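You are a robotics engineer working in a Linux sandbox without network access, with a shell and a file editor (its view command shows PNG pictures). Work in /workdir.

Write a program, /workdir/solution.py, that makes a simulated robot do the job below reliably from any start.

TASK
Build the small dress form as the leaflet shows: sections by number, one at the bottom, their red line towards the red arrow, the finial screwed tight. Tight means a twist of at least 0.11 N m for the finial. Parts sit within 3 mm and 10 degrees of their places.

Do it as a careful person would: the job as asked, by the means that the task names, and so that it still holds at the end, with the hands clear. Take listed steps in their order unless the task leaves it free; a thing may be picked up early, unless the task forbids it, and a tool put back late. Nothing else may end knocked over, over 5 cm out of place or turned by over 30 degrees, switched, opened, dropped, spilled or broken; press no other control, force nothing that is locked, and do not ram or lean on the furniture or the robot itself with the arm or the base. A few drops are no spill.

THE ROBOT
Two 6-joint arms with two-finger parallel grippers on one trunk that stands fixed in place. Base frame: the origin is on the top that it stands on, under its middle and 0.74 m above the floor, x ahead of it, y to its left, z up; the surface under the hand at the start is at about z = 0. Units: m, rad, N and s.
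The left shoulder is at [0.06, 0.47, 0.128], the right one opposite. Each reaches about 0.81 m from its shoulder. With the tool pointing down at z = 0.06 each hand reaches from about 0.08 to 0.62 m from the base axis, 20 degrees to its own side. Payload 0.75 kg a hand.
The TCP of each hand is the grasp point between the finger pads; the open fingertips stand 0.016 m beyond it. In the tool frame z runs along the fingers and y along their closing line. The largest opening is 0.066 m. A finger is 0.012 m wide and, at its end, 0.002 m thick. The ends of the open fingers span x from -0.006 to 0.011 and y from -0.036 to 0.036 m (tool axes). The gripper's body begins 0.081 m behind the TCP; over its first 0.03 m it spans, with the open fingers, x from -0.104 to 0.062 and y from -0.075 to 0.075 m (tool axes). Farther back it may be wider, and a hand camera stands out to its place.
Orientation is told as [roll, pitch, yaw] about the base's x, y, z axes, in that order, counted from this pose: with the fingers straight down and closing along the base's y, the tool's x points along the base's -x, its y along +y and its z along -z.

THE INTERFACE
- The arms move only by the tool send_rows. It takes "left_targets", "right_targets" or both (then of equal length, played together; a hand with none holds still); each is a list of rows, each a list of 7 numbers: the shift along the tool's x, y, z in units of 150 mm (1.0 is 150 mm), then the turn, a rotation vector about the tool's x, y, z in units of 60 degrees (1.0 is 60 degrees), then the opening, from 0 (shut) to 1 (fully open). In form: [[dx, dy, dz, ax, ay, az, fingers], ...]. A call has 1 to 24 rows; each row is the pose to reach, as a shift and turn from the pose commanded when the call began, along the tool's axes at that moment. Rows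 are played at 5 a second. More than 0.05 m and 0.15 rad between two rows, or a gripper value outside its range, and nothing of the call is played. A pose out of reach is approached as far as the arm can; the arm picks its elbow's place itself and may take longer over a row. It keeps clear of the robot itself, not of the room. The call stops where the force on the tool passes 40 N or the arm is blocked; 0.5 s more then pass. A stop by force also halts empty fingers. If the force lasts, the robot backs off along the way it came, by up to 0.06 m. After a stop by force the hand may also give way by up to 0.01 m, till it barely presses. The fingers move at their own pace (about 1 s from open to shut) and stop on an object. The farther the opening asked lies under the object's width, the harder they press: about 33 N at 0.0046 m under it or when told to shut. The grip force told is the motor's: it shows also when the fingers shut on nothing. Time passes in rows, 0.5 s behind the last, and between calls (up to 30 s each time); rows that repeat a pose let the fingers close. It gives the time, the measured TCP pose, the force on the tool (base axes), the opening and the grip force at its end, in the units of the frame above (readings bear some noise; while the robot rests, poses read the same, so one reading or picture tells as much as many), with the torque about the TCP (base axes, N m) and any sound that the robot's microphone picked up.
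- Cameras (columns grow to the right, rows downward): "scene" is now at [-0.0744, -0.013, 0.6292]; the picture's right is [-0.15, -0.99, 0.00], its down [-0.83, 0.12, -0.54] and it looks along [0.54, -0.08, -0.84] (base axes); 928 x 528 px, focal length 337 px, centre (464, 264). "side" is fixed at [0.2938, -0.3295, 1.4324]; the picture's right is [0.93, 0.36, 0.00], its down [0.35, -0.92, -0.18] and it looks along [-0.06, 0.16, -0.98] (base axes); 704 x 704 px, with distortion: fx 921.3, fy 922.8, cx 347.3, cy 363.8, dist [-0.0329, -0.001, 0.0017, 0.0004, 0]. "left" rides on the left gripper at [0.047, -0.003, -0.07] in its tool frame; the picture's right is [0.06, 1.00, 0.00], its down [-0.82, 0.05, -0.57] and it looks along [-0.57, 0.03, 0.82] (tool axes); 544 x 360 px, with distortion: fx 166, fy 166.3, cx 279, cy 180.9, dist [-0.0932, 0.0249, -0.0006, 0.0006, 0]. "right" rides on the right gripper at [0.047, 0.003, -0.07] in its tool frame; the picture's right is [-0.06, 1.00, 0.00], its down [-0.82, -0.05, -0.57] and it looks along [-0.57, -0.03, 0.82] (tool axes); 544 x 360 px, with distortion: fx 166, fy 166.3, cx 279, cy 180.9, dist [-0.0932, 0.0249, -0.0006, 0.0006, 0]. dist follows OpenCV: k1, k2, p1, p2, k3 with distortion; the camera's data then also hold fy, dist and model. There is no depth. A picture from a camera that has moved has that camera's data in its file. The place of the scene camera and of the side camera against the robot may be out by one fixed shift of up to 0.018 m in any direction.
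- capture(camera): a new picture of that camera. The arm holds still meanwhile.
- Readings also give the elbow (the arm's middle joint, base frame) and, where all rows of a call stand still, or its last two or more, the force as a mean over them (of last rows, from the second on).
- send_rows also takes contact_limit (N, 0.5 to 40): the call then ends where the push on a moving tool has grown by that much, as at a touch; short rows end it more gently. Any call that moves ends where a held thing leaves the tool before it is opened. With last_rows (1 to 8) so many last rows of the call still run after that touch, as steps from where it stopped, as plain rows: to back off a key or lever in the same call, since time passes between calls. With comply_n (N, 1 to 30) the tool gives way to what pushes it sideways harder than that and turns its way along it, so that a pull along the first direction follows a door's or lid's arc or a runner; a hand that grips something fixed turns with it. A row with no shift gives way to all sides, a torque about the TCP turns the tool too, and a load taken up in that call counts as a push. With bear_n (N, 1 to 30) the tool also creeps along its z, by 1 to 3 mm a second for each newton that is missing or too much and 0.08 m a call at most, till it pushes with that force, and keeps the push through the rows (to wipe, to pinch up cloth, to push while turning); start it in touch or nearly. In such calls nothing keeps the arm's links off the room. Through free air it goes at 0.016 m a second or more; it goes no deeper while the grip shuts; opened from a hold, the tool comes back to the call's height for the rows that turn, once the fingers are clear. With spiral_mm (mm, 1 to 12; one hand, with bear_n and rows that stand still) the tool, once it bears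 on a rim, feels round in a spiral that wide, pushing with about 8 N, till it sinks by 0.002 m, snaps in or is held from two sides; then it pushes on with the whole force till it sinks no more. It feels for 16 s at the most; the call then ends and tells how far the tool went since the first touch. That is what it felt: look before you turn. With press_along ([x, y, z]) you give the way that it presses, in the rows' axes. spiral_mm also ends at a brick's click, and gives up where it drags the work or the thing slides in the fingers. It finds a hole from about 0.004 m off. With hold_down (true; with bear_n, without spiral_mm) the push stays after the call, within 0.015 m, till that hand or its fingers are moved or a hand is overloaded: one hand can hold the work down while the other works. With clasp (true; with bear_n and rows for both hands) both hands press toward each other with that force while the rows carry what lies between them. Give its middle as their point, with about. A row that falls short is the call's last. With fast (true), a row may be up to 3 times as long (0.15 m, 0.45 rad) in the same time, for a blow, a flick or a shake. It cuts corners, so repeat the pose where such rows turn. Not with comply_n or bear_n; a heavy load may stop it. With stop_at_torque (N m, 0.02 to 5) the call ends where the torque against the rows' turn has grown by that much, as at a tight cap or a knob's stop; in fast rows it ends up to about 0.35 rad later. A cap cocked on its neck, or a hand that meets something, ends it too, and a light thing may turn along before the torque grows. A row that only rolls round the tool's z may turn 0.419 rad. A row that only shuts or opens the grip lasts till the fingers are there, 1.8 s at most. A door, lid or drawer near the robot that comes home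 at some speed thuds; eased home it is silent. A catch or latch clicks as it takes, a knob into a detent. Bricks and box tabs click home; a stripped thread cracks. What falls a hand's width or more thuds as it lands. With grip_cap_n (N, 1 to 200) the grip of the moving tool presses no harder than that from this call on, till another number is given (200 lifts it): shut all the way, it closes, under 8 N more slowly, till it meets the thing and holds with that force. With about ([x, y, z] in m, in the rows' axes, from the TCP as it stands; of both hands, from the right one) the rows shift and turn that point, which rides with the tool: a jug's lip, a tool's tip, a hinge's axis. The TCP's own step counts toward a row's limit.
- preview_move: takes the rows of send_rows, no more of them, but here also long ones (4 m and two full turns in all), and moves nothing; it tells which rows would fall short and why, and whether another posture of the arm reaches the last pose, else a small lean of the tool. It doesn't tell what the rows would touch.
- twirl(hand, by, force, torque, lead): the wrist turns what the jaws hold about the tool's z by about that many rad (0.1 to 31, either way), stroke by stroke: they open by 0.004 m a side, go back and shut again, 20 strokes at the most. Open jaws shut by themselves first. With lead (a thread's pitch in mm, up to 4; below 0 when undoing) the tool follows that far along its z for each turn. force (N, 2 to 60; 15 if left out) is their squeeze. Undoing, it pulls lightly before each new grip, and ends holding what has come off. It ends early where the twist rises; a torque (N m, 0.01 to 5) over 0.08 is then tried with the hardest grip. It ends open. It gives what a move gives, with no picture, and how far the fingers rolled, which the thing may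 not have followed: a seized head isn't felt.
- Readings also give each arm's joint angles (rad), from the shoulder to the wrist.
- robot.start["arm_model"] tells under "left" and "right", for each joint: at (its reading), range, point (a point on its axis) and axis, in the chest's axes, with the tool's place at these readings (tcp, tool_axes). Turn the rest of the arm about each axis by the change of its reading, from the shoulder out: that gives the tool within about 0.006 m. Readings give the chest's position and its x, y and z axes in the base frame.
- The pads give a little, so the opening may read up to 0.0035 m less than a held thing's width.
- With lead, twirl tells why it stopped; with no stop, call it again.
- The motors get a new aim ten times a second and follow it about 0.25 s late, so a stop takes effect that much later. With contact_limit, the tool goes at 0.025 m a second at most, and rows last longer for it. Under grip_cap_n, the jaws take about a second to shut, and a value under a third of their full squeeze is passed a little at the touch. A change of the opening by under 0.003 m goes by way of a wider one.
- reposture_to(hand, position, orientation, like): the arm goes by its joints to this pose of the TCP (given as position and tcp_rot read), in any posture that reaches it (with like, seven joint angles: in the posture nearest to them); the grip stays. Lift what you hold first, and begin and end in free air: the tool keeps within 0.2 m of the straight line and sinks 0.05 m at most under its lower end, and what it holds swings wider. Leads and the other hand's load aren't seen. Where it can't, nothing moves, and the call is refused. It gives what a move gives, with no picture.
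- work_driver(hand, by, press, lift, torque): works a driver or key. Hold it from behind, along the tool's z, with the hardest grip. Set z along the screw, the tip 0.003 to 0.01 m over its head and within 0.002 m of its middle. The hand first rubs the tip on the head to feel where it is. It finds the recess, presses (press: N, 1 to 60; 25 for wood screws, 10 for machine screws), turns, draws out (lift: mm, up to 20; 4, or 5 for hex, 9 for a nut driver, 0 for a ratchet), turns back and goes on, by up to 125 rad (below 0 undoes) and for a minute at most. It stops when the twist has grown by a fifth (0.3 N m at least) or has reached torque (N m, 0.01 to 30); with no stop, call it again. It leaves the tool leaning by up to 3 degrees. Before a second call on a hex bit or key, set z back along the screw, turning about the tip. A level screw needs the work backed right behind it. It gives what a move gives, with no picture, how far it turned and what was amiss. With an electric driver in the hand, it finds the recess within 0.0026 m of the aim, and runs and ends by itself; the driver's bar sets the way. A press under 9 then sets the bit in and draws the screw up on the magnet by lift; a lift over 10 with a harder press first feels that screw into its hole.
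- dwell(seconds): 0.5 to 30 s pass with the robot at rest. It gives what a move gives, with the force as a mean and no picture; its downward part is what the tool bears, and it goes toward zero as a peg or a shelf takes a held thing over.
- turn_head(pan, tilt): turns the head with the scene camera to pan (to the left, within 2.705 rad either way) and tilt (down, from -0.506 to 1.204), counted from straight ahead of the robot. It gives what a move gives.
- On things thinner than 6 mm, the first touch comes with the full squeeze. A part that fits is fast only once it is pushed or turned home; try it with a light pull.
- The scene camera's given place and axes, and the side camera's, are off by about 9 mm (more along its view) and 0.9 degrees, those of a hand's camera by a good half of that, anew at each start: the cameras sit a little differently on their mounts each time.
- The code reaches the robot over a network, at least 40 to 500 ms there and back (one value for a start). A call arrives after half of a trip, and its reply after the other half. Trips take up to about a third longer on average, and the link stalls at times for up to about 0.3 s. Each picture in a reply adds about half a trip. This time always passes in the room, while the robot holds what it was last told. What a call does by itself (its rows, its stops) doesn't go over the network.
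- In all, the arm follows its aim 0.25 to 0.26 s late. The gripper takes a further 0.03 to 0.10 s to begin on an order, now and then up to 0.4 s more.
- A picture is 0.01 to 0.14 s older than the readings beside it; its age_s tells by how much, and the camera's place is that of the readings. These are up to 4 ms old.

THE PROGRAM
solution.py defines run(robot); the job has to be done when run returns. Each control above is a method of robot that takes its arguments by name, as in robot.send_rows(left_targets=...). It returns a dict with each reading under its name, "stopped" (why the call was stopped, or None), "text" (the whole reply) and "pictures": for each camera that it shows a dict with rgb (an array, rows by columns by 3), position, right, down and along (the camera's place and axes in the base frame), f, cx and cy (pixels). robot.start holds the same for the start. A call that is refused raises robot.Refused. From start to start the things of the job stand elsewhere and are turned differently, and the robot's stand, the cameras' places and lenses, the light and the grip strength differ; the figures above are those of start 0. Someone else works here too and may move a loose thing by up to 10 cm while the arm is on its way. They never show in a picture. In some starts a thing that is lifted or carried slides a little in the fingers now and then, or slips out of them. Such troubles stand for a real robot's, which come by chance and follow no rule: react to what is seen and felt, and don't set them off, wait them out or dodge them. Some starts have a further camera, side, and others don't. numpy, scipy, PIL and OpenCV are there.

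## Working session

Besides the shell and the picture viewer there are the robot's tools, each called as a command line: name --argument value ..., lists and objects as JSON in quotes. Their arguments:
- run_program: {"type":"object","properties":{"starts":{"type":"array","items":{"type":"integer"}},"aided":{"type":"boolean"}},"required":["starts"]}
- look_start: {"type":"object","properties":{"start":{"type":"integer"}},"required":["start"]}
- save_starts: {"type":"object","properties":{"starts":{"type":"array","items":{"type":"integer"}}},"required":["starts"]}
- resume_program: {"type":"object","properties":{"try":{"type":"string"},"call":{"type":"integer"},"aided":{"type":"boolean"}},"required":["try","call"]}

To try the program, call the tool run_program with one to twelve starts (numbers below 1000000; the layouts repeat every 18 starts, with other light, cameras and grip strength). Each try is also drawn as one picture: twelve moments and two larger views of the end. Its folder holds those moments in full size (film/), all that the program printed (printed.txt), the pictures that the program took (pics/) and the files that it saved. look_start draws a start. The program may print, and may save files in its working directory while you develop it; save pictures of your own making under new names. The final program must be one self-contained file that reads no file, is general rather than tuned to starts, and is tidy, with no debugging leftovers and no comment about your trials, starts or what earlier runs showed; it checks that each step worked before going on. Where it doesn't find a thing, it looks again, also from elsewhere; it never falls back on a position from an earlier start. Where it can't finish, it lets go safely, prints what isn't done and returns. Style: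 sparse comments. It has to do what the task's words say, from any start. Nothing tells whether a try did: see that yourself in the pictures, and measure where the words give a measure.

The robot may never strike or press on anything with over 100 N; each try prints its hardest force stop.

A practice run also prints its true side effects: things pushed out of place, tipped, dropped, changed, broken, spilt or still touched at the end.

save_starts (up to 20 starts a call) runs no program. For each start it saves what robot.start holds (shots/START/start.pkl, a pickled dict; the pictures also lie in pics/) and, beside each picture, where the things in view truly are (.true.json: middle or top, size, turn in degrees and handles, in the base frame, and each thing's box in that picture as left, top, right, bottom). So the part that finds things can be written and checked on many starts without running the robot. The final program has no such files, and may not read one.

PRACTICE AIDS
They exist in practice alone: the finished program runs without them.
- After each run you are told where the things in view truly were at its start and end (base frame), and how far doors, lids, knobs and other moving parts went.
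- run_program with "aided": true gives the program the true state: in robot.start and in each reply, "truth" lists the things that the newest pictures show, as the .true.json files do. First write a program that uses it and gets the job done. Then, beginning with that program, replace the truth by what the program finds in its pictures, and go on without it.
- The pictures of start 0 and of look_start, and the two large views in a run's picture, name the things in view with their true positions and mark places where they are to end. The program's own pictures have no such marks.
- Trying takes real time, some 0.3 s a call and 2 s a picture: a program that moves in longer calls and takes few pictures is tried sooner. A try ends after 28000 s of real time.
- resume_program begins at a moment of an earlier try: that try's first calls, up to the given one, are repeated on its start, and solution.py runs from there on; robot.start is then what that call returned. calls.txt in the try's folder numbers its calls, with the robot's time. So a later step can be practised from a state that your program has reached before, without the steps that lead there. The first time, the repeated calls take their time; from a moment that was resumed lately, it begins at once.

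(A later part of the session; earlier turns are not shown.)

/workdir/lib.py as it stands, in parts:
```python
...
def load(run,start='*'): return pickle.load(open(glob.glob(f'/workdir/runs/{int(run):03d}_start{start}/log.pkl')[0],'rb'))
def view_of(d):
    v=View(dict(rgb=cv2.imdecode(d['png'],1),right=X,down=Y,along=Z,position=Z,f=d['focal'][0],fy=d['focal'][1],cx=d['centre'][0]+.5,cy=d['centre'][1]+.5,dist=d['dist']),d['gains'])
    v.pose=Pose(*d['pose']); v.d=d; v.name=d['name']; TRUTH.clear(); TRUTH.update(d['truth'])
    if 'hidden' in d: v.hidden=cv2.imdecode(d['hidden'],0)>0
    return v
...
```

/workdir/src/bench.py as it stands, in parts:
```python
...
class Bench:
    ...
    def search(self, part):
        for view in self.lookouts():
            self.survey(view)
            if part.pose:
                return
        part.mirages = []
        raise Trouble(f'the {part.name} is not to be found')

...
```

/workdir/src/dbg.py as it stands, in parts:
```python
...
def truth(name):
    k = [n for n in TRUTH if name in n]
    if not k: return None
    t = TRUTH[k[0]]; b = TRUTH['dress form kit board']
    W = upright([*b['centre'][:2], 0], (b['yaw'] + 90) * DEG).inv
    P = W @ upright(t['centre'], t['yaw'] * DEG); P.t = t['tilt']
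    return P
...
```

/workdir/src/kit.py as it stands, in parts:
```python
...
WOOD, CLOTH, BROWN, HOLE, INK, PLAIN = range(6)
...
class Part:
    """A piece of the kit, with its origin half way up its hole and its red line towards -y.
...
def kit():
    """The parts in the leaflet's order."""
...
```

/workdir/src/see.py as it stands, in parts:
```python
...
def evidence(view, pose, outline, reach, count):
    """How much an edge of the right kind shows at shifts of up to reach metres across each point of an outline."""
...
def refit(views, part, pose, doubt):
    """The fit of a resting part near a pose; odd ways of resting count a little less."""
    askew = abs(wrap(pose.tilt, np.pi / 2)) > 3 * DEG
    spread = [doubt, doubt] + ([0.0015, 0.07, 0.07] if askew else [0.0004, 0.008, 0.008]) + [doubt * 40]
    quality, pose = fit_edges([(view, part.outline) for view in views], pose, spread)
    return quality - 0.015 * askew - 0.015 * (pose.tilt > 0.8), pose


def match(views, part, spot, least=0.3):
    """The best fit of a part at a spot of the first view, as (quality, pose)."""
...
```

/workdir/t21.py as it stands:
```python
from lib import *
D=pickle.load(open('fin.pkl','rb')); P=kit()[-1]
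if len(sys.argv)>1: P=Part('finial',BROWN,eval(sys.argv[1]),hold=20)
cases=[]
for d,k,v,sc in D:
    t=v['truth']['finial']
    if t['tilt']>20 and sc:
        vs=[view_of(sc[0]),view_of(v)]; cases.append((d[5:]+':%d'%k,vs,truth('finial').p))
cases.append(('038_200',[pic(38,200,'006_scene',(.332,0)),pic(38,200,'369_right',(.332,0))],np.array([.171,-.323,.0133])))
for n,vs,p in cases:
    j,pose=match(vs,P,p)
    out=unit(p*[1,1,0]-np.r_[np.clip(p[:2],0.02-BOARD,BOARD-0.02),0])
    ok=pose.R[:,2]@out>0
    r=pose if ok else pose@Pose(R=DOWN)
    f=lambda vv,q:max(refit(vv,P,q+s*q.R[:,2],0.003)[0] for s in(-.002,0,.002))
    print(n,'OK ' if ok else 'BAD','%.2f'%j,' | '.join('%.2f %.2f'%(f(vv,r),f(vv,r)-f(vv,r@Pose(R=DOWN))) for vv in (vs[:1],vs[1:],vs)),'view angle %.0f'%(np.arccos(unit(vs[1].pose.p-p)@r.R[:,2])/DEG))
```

run_program --starts '[209,127,146,213]' --aided true

```text
start 209: the program ran to its end; ended at 491 s after 213 calls; force stops 0; side effects: none; picture: runs/040_start209/film.png
truly, at the start (base frame, m): wooden spacer middle [0.548, -0.35, 0.02], turned 58.0 degrees; thigh section middle [0.406, -0.227, 0.02], turned -76.0 degrees; hip section middle [0.161, 0.134, 0.016], turned 127.0 degrees; belly section middle [0.421, -0.083, 0.02], turned 170.0 degrees; waist section middle [0.346, 0.371, 0.02], turned -96.0 degrees; rib section middle [0.196, -0.271, 0.02], turned 4.0 degrees; bust section middle [0.233, 0.349, 0.02], turned 167.0 degrees; shoulder section middle [0.198, -0.124, 0.02], turned 155.0 degrees; neck piece middle [0.464, 0.325, 0.018], turned 115.0 degrees; square pole middle [0.402, 0.16, 0.133], turned -90.0 degrees; finial middle [0.344, -0.37, 0.025], turned -19.0 degrees; form foot middle [0.282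, 0.0, 0.026], turned -90.0 degrees; dress form kit board middle [0.332, 0.0, 0.022], turned -90.0 degrees; dress form leaflet middle [0.618, 0.029, 0.133], turned -86.0 degrees
truly, at the end (base frame, m): wooden spacer middle [0.548, -0.35, 0.02], turned 58.0 degrees; thigh section middle [0.406, -0.226, 0.02], turned -76.0 degrees; hip section middle [0.161, 0.134, 0.016], turned 127.0 degrees; belly section middle [0.421, -0.083, 0.02], turned 170.0 degrees; waist section middle [0.346, 0.371, 0.02], turned -96.0 degrees; rib section middle [0.196, -0.271, 0.02], turned 4.0 degrees; bust section middle [0.233, 0.349, 0.02], turned 167.0 degrees; shoulder section middle [0.273, -0.148, 0.02], turned -89.0 degrees; neck piece middle [0.464, 0.325, 0.018], turned 115.0 degrees; square pole middle [0.402, 0.16, 0.133], turned -90.0 degrees; finial middle [0.344, -0.37, 0.025], turned -18.0 degrees; form foot middle [0.282, 0.0, 0.026], turned -90.0 degrees; dress form kit board middle [0.332, 0.0, 0.022], turned -90.0 degrees; dress form leaflet middle [0.618, 0.029, 0.133], turned -86.0 degrees
                                                                                                                                                                                                                                                                                                                                                                                                                                                                                                                                                                                                                                                                                                                                                                                                                                                                                                                                                                                                                                                                                                                                                                                                                                                                                                                                 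                                                                                                                                                                                                                                                                                                                                                                                                                                                                                                                                                                                                                                                                                                                                                                                                                                                                                                                                                                                                                                                                                                                                                                                                                                                                 .

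start 127: the program ran to its end; ended at 516 s after 227 calls; force stops 0; side effects: none; picture: runs/040_start127/film.png
truly, at the start (base frame, m): wooden spacer middle [0.449, -0.227, 0.015], turned 92.0 degrees; thigh section middle [0.297, -0.267, 0.02], turned 78.0 degrees; hip section middle [0.242, 0.19, 0.02], turned -36.0 degrees; belly section middle [0.301, -0.154, 0.02], turned -121.0 degrees; waist section middle [0.322, 0.301, 0.02], turned 179.0 degrees; rib section middle [0.138, -0.234, 0.019], turned -145.0 degrees; bust section middle [0.136, 0.314, 0.019], turned 145.0 degrees; shoulder section middle [0.163, -0.117, 0.02], turned 139.0 degrees; neck piece middle [0.264, 0.357, 0.018], turned -175.0 degrees; square pole middle [0.352, 0.21, 0.133], turned -90.0 degrees; finial middle [0.373, -0.379, 0.025], turned -52.0 degrees; dress form kit board middle [0.282, 0.05, 0.022], turned -90.0 degrees; form foot middle [0.232, 0.05, 0.026], turned -90.0 degrees; dress form leaflet middle [0.565, 0.159, 0.133], turned -92.0 degrees
truly, at the end (base frame, m): wooden spacer middle [0.449, -0.227, 0.015], turned 92.0 degrees; thigh section middle [0.297, -0.267, 0.02], turned 78.0 degrees; hip section middle [0.242, 0.19, 0.02], turned -36.0 degrees; belly section middle [0.301, -0.154, 0.02], turned -121.0 degrees; waist section middle [0.322, 0.302, 0.02], turned 179.0 degrees; rib section middle [0.138, -0.234, 0.019], turned -145.0 degrees; bust section middle [0.136, 0.314, 0.019], turned 145.0 degrees; shoulder section middle [0.221, -0.098, 0.02], turned -88.0 degrees; neck piece middle [0.264, 0.357, 0.018], turned -175.0 degrees; square pole middle [0.352, 0.21, 0.133], turned -90.0 degrees; finial middle [0.373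, -0.379, 0.025], turned -52.0 degrees; form foot middle [0.232, 0.05, 0.026], turned -90.0 degrees; dress form kit board middle [0.282, 0.05, 0.022], turned -90.0 degrees; dress form leaflet middle [0.565, 0.159, 0.133], turned -92.0 degrees
                                                                                                                                                                                                                                                                                                                                                                                                                                                                                                                                                                                                                                                                                                                                                                                                                                                                                                                                                                                                                                                                                                                                                                                                                                                                                                                                                                                                                                                                                                                                                                                                                                                                                                                                                                                                                                                                                                                                                                                                                                                                                                                                                                                                                                             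                                                                                                                                                                                                                                                                                                                                                     .

start 146: the program ran to its end; ended at 475 s after 215 calls; force stops 0; side effects: none; picture: runs/040_start146/film.png
truly, at the start (base frame, m): wooden spacer middle [0.455, -0.17, 0.029], turned -73.0 degrees; thigh section middle [0.325, -0.284, 0.02], turned 101.0 degrees; hip section middle [0.292, 0.159, 0.02], turned -56.0 degrees; belly section middle [0.344, -0.133, 0.02], turned -59.0 degrees; waist section middle [0.323, 0.303, 0.02], turned -1.0 degrees; rib section middle [0.225, -0.299, 0.02], turned 14.0 degrees; bust section middle [0.165, 0.272, 0.016], turned -179.0 degrees; shoulder section middle [0.201, -0.133, 0.02], turned 168.0 degrees; neck piece middle [0.258, 0.273, 0.018], turned -90.0 degrees; square pole middle [0.402, 0.16, 0.133], turned -90.0 degrees; finial middle [0.503, -0.323, 0.013], turned 88.0 degrees; form foot middle [0.282, 0.0, 0.026], turned -90.0 degrees; dress form kit board middle [0.332, 0.0, 0.022], turned -90.0 degrees; dress form leaflet middle [0.6, 0.028, 0.133], turned -86.0 degrees
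truly, at the end (base frame, m): wooden spacer middle [0.455, -0.17, 0.029], turned -73.0 degrees; thigh section middle [0.325, -0.284, 0.02], turned 101.0 degrees; hip section middle [0.292, 0.159, 0.02], turned -56.0 degrees; belly section middle [0.345, -0.132, 0.02], turned -59.0 degrees; waist section middle [0.323, 0.303, 0.02], turned -1.0 degrees; rib section middle [0.225, -0.299, 0.02], turned 14.0 degrees; bust section middle [0.165, 0.272, 0.016], turned -179.0 degrees; shoulder section middle [0.241, -0.149, 0.02], turned -88.0 degrees; neck piece middle [0.258, 0.273, 0.018], turned -90.0 degrees; square pole middle [0.402, 0.16, 0.133], turned -90.0 degrees; finial middle [0.503, -0.323, 0.013], turned 88.0 degrees; form foot middle [0.282, 0.0, 0.026], turned -90.0 degrees; dress form kit board middle [0.332, 0.0, 0.022], turned -90.0 degrees; dress form leaflet middle [0.6, 0.028, 0.133], turned -86.0 degrees
                                                                                                                                                                                                                                                                                                                                                                                                                                                                                                                                                                                                                                                                                                                                                                                                                                                                                                                                                                                                                                                                                                                                                                                                                                                                                                                                                                                                                                                                                                                  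                                                                                                                                                                                                                                                                                                                                                                                                                                                                                                                                                                                                                                                                                                                                                                                                                                                                                                                                                                                                                                                                                .

start 213: the program ran to its end; ended at 465 s after 215 calls; force stops 0; side effects: none; picture: runs/040_start213/film.png
truly, at the start (base frame, m): wooden spacer middle [0.25, -0.558, 0.02], turned 175.0 degrees; thigh section middle [0.477, -0.313, 0.019], turned 10.0 degrees; hip section middle [0.332, 0.143, 0.02], turned 178.0 degrees; belly section middle [0.442, -0.148, 0.02], turned -103.0 degrees; waist section middle [0.46, 0.225, 0.02], turned -43.0 degrees; rib section middle [0.292, -0.393, 0.02], turned 126.0 degrees; bust section middle [0.301, 0.277, 0.02], turned -163.0 degrees; shoulder section middle [0.266, -0.244, 0.02], turned -7.0 degrees; neck piece middle [0.154, 0.233, 0.009], turned 25.0 degrees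; square pole middle [0.402, 0.11, 0.133], turned -90.0 degrees; finial middle [0.416, -0.44, 0.025], turned -94.0 degrees; form foot middle [0.282, -0.05, 0.026], turned -90.0 degrees; dress form kit board middle [0.332, -0.05, 0.022], turned -90.0 degrees; dress form leaflet middle [0.601, -0.045, 0.133], turned -92.0 degrees
truly, at the end (base frame, m): wooden spacer middle [0.25, -0.558, 0.02], turned 175.0 degrees; thigh section middle [0.477, -0.313, 0.019], turned 10.0 degrees; hip section middle [0.332, 0.143, 0.02], turned 178.0 degrees; belly section middle [0.442, -0.148, 0.02], turned -103.0 degrees; waist section middle [0.46, 0.225, 0.02], turned -43.0 degrees; rib section middle [0.292, -0.393, 0.02], turned 126.0 degrees; bust section middle [0.301, 0.277, 0.02], turned -163.0 degrees; shoulder section middle [0.272, -0.199, 0.02], turned -90.0 degrees; neck piece middle [0.154, 0.233, 0.009], turned 25.0 degrees; square pole middle [0.402, 0.11, 0.133], turned -90.0 degrees; finial middle [0.416, -0.44, 0.025], turned -94.0 degrees; form foot middle [0.282, -0.05, 0.026], turned -90.0 degrees; dress form kit board middle [0.332, -0.05, 0.022], turned -90.0 degrees; dress form leaflet middle [0.601, -0.045, 0.133], turned -92.0 degrees
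                                                                                                                                                                                                                                                                                                                                                                                                                                                                                                                                                                                                                                                                                                                                                                                                                                                                                                                                                                                                                                                                                                                                                                                                                                                                                                                                                                                                                                                                                                                                                                                                                                                                                                                                                                                                                                                                                                                                                                                                                                                                                                                                                                                                                                                                                                                                                                                                                                                                                                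                                                                                                  .
```

```bash
cd /workdir; for s in 209 127 146 213; do echo == $s; grep "TRIAL\|Trace" runs/040_start$s/printed.txt | cut -c17-170; done
```

```text
== 209
TRIAL 16 0 [49.5 49.5 49.5 49.5 48.5 48.5 48.5] 16.1 <1.1 -0.6 0.1 y-1 t1/2>
TRIAL 16 2 [49.5 49.3 49.3 49.3 49.3 49.3 49.3] 13.7 <-0.1 -0.1 -0.6 y-1 t0/1>
TRIAL 7 0 [49.6 49.6 49.6 49.6 49.6 49.6 49.6] 8.0 <-0.3 -0.7 0.3 y-2 t1/1>
TRIAL 7 2 [49.8 49.8 49.8 49.8 49.8 49.8 49.8] 8.0 <-0.1 -0.5 0.4 y-1 t1/1>
TRIAL 200 0 [48.3 48.5 48.5 48.3 48.3 48.3 48.3] 32.4 <-0.3 0.3 -0.1 y-2 t1/1>
TRIAL 200 2 [49. 49. 49. 49. 49. 49. 49.] 32.7 <0.4 -0.0 0.4 y-2 t0/0>
TRIAL 16 -2 [48.6 48.6 48.6 48.6 48.6 48.6 48.6] 15.6 <-0.5 0.6 0.4 y-2 t1/1>
TRIAL 7 -2 [] the right arm stopped short (stopped in row 4 (right hand): the held thing left the tool; the commanded pose is now the measured one)
TRIAL 16 0 [49.5 49.5 49.5 49.5 49.5 49.5 49.5] 15.7 <-0.2 0.4 -0.5 y-2 t1/0>
== 127
TRIAL 16 0 [49.4 49.4 49.4 49.  49.  49.  49. ] 13.0 <0.3 0.1 0.1 y0 t1/1>
TRIAL 16 2 [49.8 49.8 49.8 49.8 49.8 49.8 49.8] 13.6 <0.4 0.3 -0.5 y-2 t0/0>
TRIAL 7 0 [49.8 49.8 49.8 49.8 49.8 49.8 49.8] 6.6 <0.5 1.3 -0.3 y-1 t0/0>
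TRIAL 7 2 [49.8 49.8 49.8 49.8 49.8 49.8 49.8] 5.9 <0.7 -0.1 -0.7 y-1 t1/0>
TRIAL 200 0 [49.  49.  49.  49.  49.  48.6 48.6] 23.7 <1.0 0.5 -0.1 y-2 t1/1>
TRIAL 200 2 [49. 49. 49. 49. 49. 49. 49.] 23.8 <1.4 -0.6 0.1 y-2 t1/1>
TRIAL 16 -2 [48.3 48.3 48.3 48.3 48.3 48.3] the right arm stopped short (stopped in row 16 (right hand): the held thing left the tool; the commanded pose 
TRIAL 7 -2 [49.8 49.8 49.8 49.8 49.8 49.8 49.8] 6.2 <1.1 0.0 -0.3 y-2 t1/1>
TRIAL 16 0 [49.4 49.4 49.4 49.4 48.6 48.6 48.6] 13.8 <1.7 1.1 0.4 y-2 t1/2>
== 146
TRIAL 16 0 [49.5 49.5 49.5 49.5 49.5 49.5 49.5] 15.2 <1.1 0.2 -0.8 y-0 t1/1>
TRIAL 16 2 [49.5 49.5 49.5 49.5 49.5 49.5 49.5] 15.1 <0.8 -0.2 -0.3 y-1 t1/0>
TRIAL 7 0 [49.5 49.5 49.5 49.5 49.5 49.5 49.5] 6.7 <0.5 0.9 -0.5 y-2 t1/0>
TRIAL 7 2 [49.9 49.9 49.9 49.9 49.9 49.9 49.9] 7.3 <0.9 -0.3 -0.8 y-1 t0/0>
TRIAL 200 0 [48.4 48.4 48.4 48.4 48.4 48.4 48.4] 31.3 <0.6 -0.7 -0.2 y-2 t0/1>
TRIAL 200 2 [48.8 48.8 48.8 48.8 48.8 48.8 48.8] 31.7 <1.1 -0.1 -0.3 y-2 t0/2>
TRIAL 16 -2 [47.6 47.6 47.6 47.6 47.6 47.6 47.6] 14.8 <0.9 0.3 -0.1 y-1 t1/0>
TRIAL 7 -2 [49.1 49.1 49.1 49.1 49.1 49.1 49.1] 7.8 <0.9 0.0 -0.1 y-1 t0/0>
TRIAL 16 0 [49.5 49.5 49.5 49.5 49.5 49.1 49.1] 15.4 <0.0 -0.4 0.3 y-2 t0/1>
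== 213
TRIAL 16 0 [49.3 49.3 49.3 49.3 49.3 49.3 49.3] 13.5 <-0.3 0.3 0.8 y-1 t1/0>
TRIAL 16 2 [49.3 49.3 49.3 49.3 49.3 49.3 49.3] 14.5 <0.7 0.6 -0.3 y-2 t0/1>
TRIAL 7 0 [49.6 49.6 49.6 49.6 49.6 49.6 49.6] 6.2 <-0.1 0.2 -0.4 y-2 t1/1>
TRIAL 7 2 [50.  49.6 49.6 49.6 49.6 49.6 49.6] 6.8 <1.0 0.1 0.5 y-1 t1/0>
TRIAL 200 0 [49. 49. 49. 49. 49. 49. 49.] 23.1 <0.8 0.0 -0.1 y-2 t1/0>
TRIAL 200 2 [49.3 49.  49.3 49.3 49.3 49.3 49.3] 23.3 <0.9 -0.0 0.1 y-2 t0/0>
TRIAL 16 -2 [49.3 49.3 49.3 49.3 49.3 49.3 49.3] 13.4 <0.3 -0.3 0.8 y-0 t1/0>
TRIAL 7 -2 [49.3 49.3 49.3 49.3 49.  49.  49. ] 5.8 <-0.3 -0.1 -0.1 y-2 t1/0>
TRIAL 16 0 [49.3 49.3 49.3 49.3 49.3 49.3 49.3] 13.9 <1.0 0.1 -0.1 y-1 t1/1>
```

```bash
cd /workdir; python3 - <<'E'
import glob,re,collections,numpy as np
S=collections.defaultdict(list)
for d in sorted(glob.glob('runs/03[01479]_start*')):
    p=None
    for l in open(d+'/printed.txt'):
        if 'CHECKPOINT' in l: p=l.split('CHECKPOINT')[1].strip()
        if ' gripped ' in l: g=float(l.split()[4])
        if ' in hand ' in l:
            n=[float(x) for x in re.findall(r'-?\d+\.\d+',l.split('in hand')[1])]
            t=int(re.search(r'/(\d+)>',l)[1])
            S[p].append((n[-1]-g,n[3],t,d[6:].replace('_start',':')))
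for p,v in S.items():
    print(p,len(v),'odd:',[(d,round(a,1),z,t) for a,z,t,d in v if abs(a)>0.45 or abs(z)>3.5 or t>4])
E
grep -n "def pick" -A26 src/job.py; grep -n "def seated" -A24 src/bench.py
```

```text
pole 61 odd: []
spacer 61 odd: [('37:133', 0.0, -4.0, 0), ('39:214', 0.0, -5.6, 3)]
section 1 63 odd: [('30:125', -1.0, 3.0, 3), ('30:139', -0.5, 2.4, 3), ('31:102', -0.7, 2.5, 4), ('31:111', -1.0, 2.5, 3), ('34:121', -1.3, 5.0, 3), ('34:121', -1.3, -0.1, 3), ('34:126', -0.7, 1.1, 2), ('37:126', -0.7, 2.2, 2), ('37:132', -0.6, 2.2, 3), ('37:144', -0.6, 2.8, 2), ('39:220', -0.7, 2.5, 3)]
section 2 60 odd: [('30:156', -0.2, 4.5, 1), ('37:126', -1.8, -5.3, 6), ('37:140', 0.0, 5.5, 1), ('37:143', -0.7, -4.0, 3), ('39:200', -1.0, -5.0, 5), ('39:214', 0.0, 6.6, 1), ('39:219', 0.0, 4.7, 2)]
section 3 60 odd: [('30:156', -0.5, -0.1, 1), ('31:101', -2.5, -3.9, 4), ('31:101', -2.5, -0.3, 4), ('31:101', -1.0, -0.7, 3), ('34:121', -0.9, 1.2, 3), ('37:131', -1.2, -1.4, 4), ('37:144', -0.8, 0.8, 3), ('39:200', -1.1, -0.2, 2)]
section 4 58 odd: [('30:105', -1.3, 4.4, 2), ('34:120', -0.8, 4.1, 2), ('37:133', -0.6, 2.7, 2), ('37:140', -0.3, 4.0, 1), ('37:144', -0.6, 3.2, 1), ('39:219', -0.3, 3.7, 2)]
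section 5 62 odd: [('31:101', -0.7, 1.4, 1), ('31:102', -1.0, 2.7, 1), ('31:111', -0.6, 2.1, 1), ('31:115', -0.2, 1.5, 22), ('31:115', -0.2, -0.4, 22), ('37:133', -0.3, 2.1, 22), ('37:133', -0.3, 0.5, 23), ('37:143', -1.6, 5.2, 3), ('39:220', -0.7, 2.4, 2)]
section 6 58 odd: [('34:120', -0.8, 2.0, 4), ('34:121', -1.1, -0.4, 6), ('37:132', -0.9, 2.6, 4), ('37:136', 0.0, 3.6, 1), ('37:140', -0.6, 1.7, 4), ('37:143', -1.0, -1.4, 4), ('39:209', -0.9, 1.6, 3), ('39:220', -1.3, -0.0, 8)]
section 7 57 odd: [('34:127', -1.1, -0.5, 3), ('37:146', -1.1, -0.6, 2), ('39:200', -0.7, 0.4, 2), ('39:203', -0.9, -0.4, 3)]
neck piece 57 odd: [('30:108', -0.5, -0.8, 4), ('30:41', -1.0, -5.9, 5), ('31:100', -0.4, -0.8, 6)]
finial 58 odd: [('30:156', -0.8, 2.9, 4), ('30:156', -0.8, 0.0, 1), ('37:133', 0.0, -3.6, 1)]
153:    def pick(self, arm, part, hand, spot):
154-        target = off_floor(part.pose @ hand)
155-        way = self.approach(part, target)
156-        arm.opening = part.gap / OPEN
157-        self.blocked.append(target)
158-        for short, within in (0.028, 0.002 if part.digit else 0.004), (0, 0.002):
159-            stop = target + way * -short
160-            arm.line(stop, speed=0.04 + short, free=False)
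161-            if norm(arm.torque) > 1.2 or (stop.p - arm.pose.p) @ way > 0.007 + short:
162-                state(arm, 'blocked', fmt(stop - arm.pose))  #D
163-                raise Trouble(f'the fingers do not get round the {part.name}')
164-            arm.settle(stop, within, way=way)
165-        self.blocked.pop()
166-        arm.grip(0, grip_cap_n=part.squeeze)
167-        miss = (part.pose(hand.p) - arm.pose.p) @ target.R
168-        arm.load, arm.in_hand, arm.first_gap, part.pose = part, hand.inv + miss * [1, 0, 1], arm.gap, None
169-        note('gripped %.1f' % (arm.gap * 1e3), fmt(miss), fe(part, arm.held))  #D
170-        if not arm.holding:
171-            raise Trouble(f'the grip on the {part.name} failed')
172-        arm.line(raised(arm.pose, 0.05), speed=0.06, rest=0)
173-        fault(self, 'lifted', arm, part)  #D
174-        if spot:
175-            self.set_down(arm, spot)
176-
177-    def drag(self, arm, part, hand, spot):
178-        target, step = part.pose @ hand, (spot.p - part.pose.p) * [1, 1, 0]
179-        arm.grip(0.001)
201:    def seated(self, part):
202-        """Looks whether a part is in its place, the finial anywhere on its thread, and keeps the books on it."""
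203-        play = THREAD / 2 * (part is self.finial)
204-        views, seat = self.view_form(), raised(self.seat(part), play)
205-        LOG['views'][-1]['what'] = LOG['views'][-2]['what'] = ('placed', part.name)  #D
206-        if part is self.pole:
207-            quality, pose = fit_edges([(view, pole_edges(0.04, POLE)) for view in views], raised(self.socket, -SOCKET),
208-                                      [0, 0, 0, 0.02, 0.02, 0])
209-            pose = pose @ Pose(Z * POLE / 2)
210-        else:
211-            quality, pose = fit_edges([(view, part.outline) for view in views], seat, [0.002, 0.002, 0.003, 0, 0, 0.1])
212-        pose = alike(part, pose, seat)
213-        miss = pose - seat
214-        note('PLACED', part.name, '%.2f' % quality, fmt(miss), 'true', fe(part, seat, -1), 'pole', ft('pole'))  #D
215-        there = quality > (0.24 if part.digit else 0.31) and abs(miss[2]) < 0.005 + play and abs(miss[5]) < 12 * DEG
216-        self.built = self.parts[:self.parts.index(part) + there]
217-        part.pose, self.pole.views = pose if there else None, views
218-        self.survey(views[-1])
219-        return there
```

```bash
cd /workdir && grep -n "def steer_by" -A9 src/arm.py; grep -h "steer" runs/03[01479]_start*/printed.txt | cut -c1-120 | head -40; sed -i "s/^cases.append(('038_200'.*/v9=pic(38,200,'369_right',(.332,0)); v9.pose+=np.array([-.0054,-.0042,0]); cases=cases[1:]+[('038_200',[pic(38,200,'006_scene',(.332,0)),v9],np.array([.171,-.323,.0133]))]/" t21.py; cat > t23.py <<'E'
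from lib import *
from scipy.optimize import minimize
D=pickle.load(open('fin.pkl','rb')); P=kit()[-1]
cases=[]
for d,k,v,sc in D[::2]:
    w=view_of(v); q,pose=match([w],P,truth('finial').p)
    if q>0.42: cases.append((w,pose))
print(len(cases))
def score(r,refine=False):
    P=Part('finial',BROWN,[tuple(x) for x in r],hold=20); s=[]
    for i,(w,pose) in enumerate(cases):
        if refine: q,pose=refit([w],P,pose,0.001); cases[i]=w,pose
        s.append(evidence(w,pose,P.outline,2e-4,3)[0].mean())
    return np.mean(s)
r=np.array([(0,12.7),(6,12.6),(12,11.5),(17,13.2),(24,13.4),(29,10.8),(32,5)],float)
print(score([(0, 12.7), (11, 11.7), (17, 13.2), (23, 13.5), (28, 11.5), (32, 5)]))
for it in range(4):
    best=score(r,True)
    for i in range(len(r)):
        for j,st in ((1,.25),(0,.5)):
            if j==0 and i in(0,len(r)-1): continue
            for sg in (1,-1):
                while True:
                    t=r.copy(); t[i,j]+=sg*st; s=score(t)
                    if s<=best: break
                    best,r=s,t
    print(best,r.tolist())
E
OMP_NUM_THREADS=1 timeout 500 python3 t23.py
```

```text
137:    def steer_by(self, view, part):
138-        """Where the grid is out of sight, a part seen from elsewhere tells where the hand is."""
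139-        quality, seen = fit_edges([(view, part.outline)], part.pose, [0.005, 0.005, 0.003, 0, 0, 0])
140-        if quality > 0.4:
141-            self.local = self.read.p, part.pose - seen
142-            view.pose = self.pose @ self.eye
143-            note('steer by %.2f' % quality, fmt(self.local[1]))  #D
144-
145-    def rows(self, aims):
146-        rows, turn = [], np.zeros(3)
 331   714s v75 steer by 0.50 [-1.0 -0.7 -0.8 | 0.0 0.0 0.0]
  57   134s v22 steer by 0.67 [0.1 -0.4 -0.1 | 0.0 0.0 0.0]
 285   562s v65 steer by 0.56 [0.0 0.9 0.2 | 0.0 0.0 0.0]
 334   652s v75 steer by 0.63 [-0.8 -0.5 -1.1 | 0.0 0.0 0.0]
  60   137s v22 steer by 0.60 [0.5 -2.9 -0.3 | 0.0 0.0 0.0]
 180   400s v47 steer by 0.67 [0.7 0.3 -0.2 | 0.0 0.0 0.0]
 324   657s v73 steer by 0.41 [-1.1 6.6 12.6 | 0.0 0.0 0.0]
  57   147s v22 steer by 0.65 [0.3 -1.6 0.5 | 0.0 0.0 0.0]
  60   159s v22 steer by 0.64 [0.3 -2.9 0.1 | 0.0 0.0 0.0]
 318   712s v70 steer by 0.67 [-0.1 -0.3 0.0 | 0.0 0.0 0.0]
  57   138s v22 steer by 0.66 [0.8 -0.3 0.2 | 0.0 0.0 0.0]
  57   138s v22 steer by 0.53 [-1.9 1.9 -0.9 | 0.0 0.0 0.0]
  59   150s v22 steer by 0.53 [-0.3 1.0 1.0 | 0.0 0.0 0.0]
 312   617s v72 steer by 0.64 [-1.2 -0.7 -1.6 | 0.0 0.0 0.0]
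  56   142s v22 steer by 0.66 [0.9 -0.8 0.3 | 0.0 0.0 0.0]
 356   731s v79 steer by 0.62 [-0.9 0.4 -0.9 | 0.0 0.0 0.0]
 296   573s v69 steer by 0.49 [-0.7 0.2 1.6 | 0.0 0.0 0.0]
  57   146s v22 steer by 0.66 [0.6 -0.9 0.3 | 0.0 0.0 0.0]
 350   745s v79 steer by 0.51 [-0.3 -0.8 -0.9 | 0.0 0.0 0.0]
  58   142s v22 steer by 0.59 [0.5 -4.0 0.5 | 0.0 0.0 0.0]
 355   798s v79 steer by 0.40 [-1.1 4.6 11.6 | 0.0 0.0 0.0]
  56   135s v22 steer by 0.64 [0.3 -1.8 0.0 | 0.0 0.0 0.0]
 329   654s v73 steer by 0.61 [-2.2 1.0 -2.7 | 0.0 0.0 0.0]
  56   132s v22 steer by 0.68 [0.2 -0.2 -0.4 | 0.0 0.0 0.0]
 342   686s v75 steer by 0.62 [-1.4 -0.8 -0.7 | 0.0 0.0 0.0]
 310   707s v71 steer by 0.48 [-6.9 0.8 9.3 | 0.0 0.0 0.0]
  58   159s v22 steer by 0.50 [6.2 -4.1 -0.8 | 0.0 0.0 0.0]
 338   724s v80 steer by 0.65 [-2.2 0.5 -2.3 | 0.0 0.0 0.0]
  56   155s v22 steer by 0.63 [0.9 -1.2 0.2 | 0.0 0.0 0.0]
 330   707s v77 steer by 0.61 [-0.8 -0.8 -0.3 | 0.0 0.0 0.0]
59
0.56951547
0.5891783 [[0.0, 12.7], [6.5, 12.6], [12.0, 12.0], [18.0, 12.7], [24.0, 13.15], [29.0, 10.55], [32.0, 5.75]]
0.5917198 [[0.0, 12.7], [6.5, 12.6], [12.0, 12.0], [18.0, 12.95], [24.0, 13.15], [29.0, 10.55], [32.0, 5.75]]
0.5921804 [[0.0, 12.7], [6.5, 12.6], [12.0, 12.0], [18.0, 12.95], [24.0, 13.15], [29.0, 10.55], [32.0, 5.75]]
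0.5927219 [[0.0, 12.7], [6.5, 12.6], [12.0, 12.0], [18.0, 12.95], [24.0, 13.15], [29.0, 10.55], [32.0, 5.75]]
```

```bash
cd /workdir && ls && wc -l src/*.py && cat build.py
```

```text
all.txt
build.py
dry.py
ev.py
fin.pkl
fit4.pkl
g.sh
geo.py
lib.py
mk.py
mkx7.py
mont.py
near.py
o1
o2
old
p1.py
pc.sh
pics
runs
seat30.pkl
seat31.pkl
shots
sm.sh
solution.py
sq.pkl
src
start0
sub.py
t.py
t1.py
t10.py
t11.py
t12.py
t13.py
t14.py
t15.py
t16.py
t17.py
t18.py
t2.py
t20.py
t21.py
t22.py
t23.py
t3.py
t4.py
t5.py
t6.py
t7.py
t8.py
t9.py
v
  236 src/arm.py
  246 src/base.py
  219 src/bench.py
   86 src/dbg.py
  478 src/job.py
  144 src/kit.py
  119 src/plan.py
  221 src/see.py
    6 src/x0.py
   23 src/x1.py
   68 src/x2.py
   26 src/x3.py
   20 src/x4.py
    6 src/x5.py
   29 src/x6.py
   27 src/x7.py
   31 src/x8.py
 1985 total
import sys,re,os,glob,pickle,base64
# build.py [final] files...   env CP=run,start,call embeds a checkpoint
args=sys.argv[1:]; final=args[0]=='final'
if final: args=args[1:]
txt='\n\n'.join(open(f'src/{a}.py').read().strip('\n')+'\n' for a in args)
if final: txt=''.join(l for l in txt.splitlines(True) if not l.rstrip().endswith('#D'))
elif os.environ.get('CP'):
    r,s,c=os.environ['CP'].split(',')
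    cp=pickle.load(open(glob.glob(f'runs/{int(r):03d}_start{s}*/log.pkl')[0],'rb'))['cp'][int(c)]
    txt+='\nimport base64\nCP = pickle.loads(base64.b64decode(%r))\n'%base64.b64encode(pickle.dumps(cp))
else: txt+='\nCP = None\n'
open(os.environ.get('OUT','solution.py'),'w').write(txt)
compile(txt,'s','exec')
```

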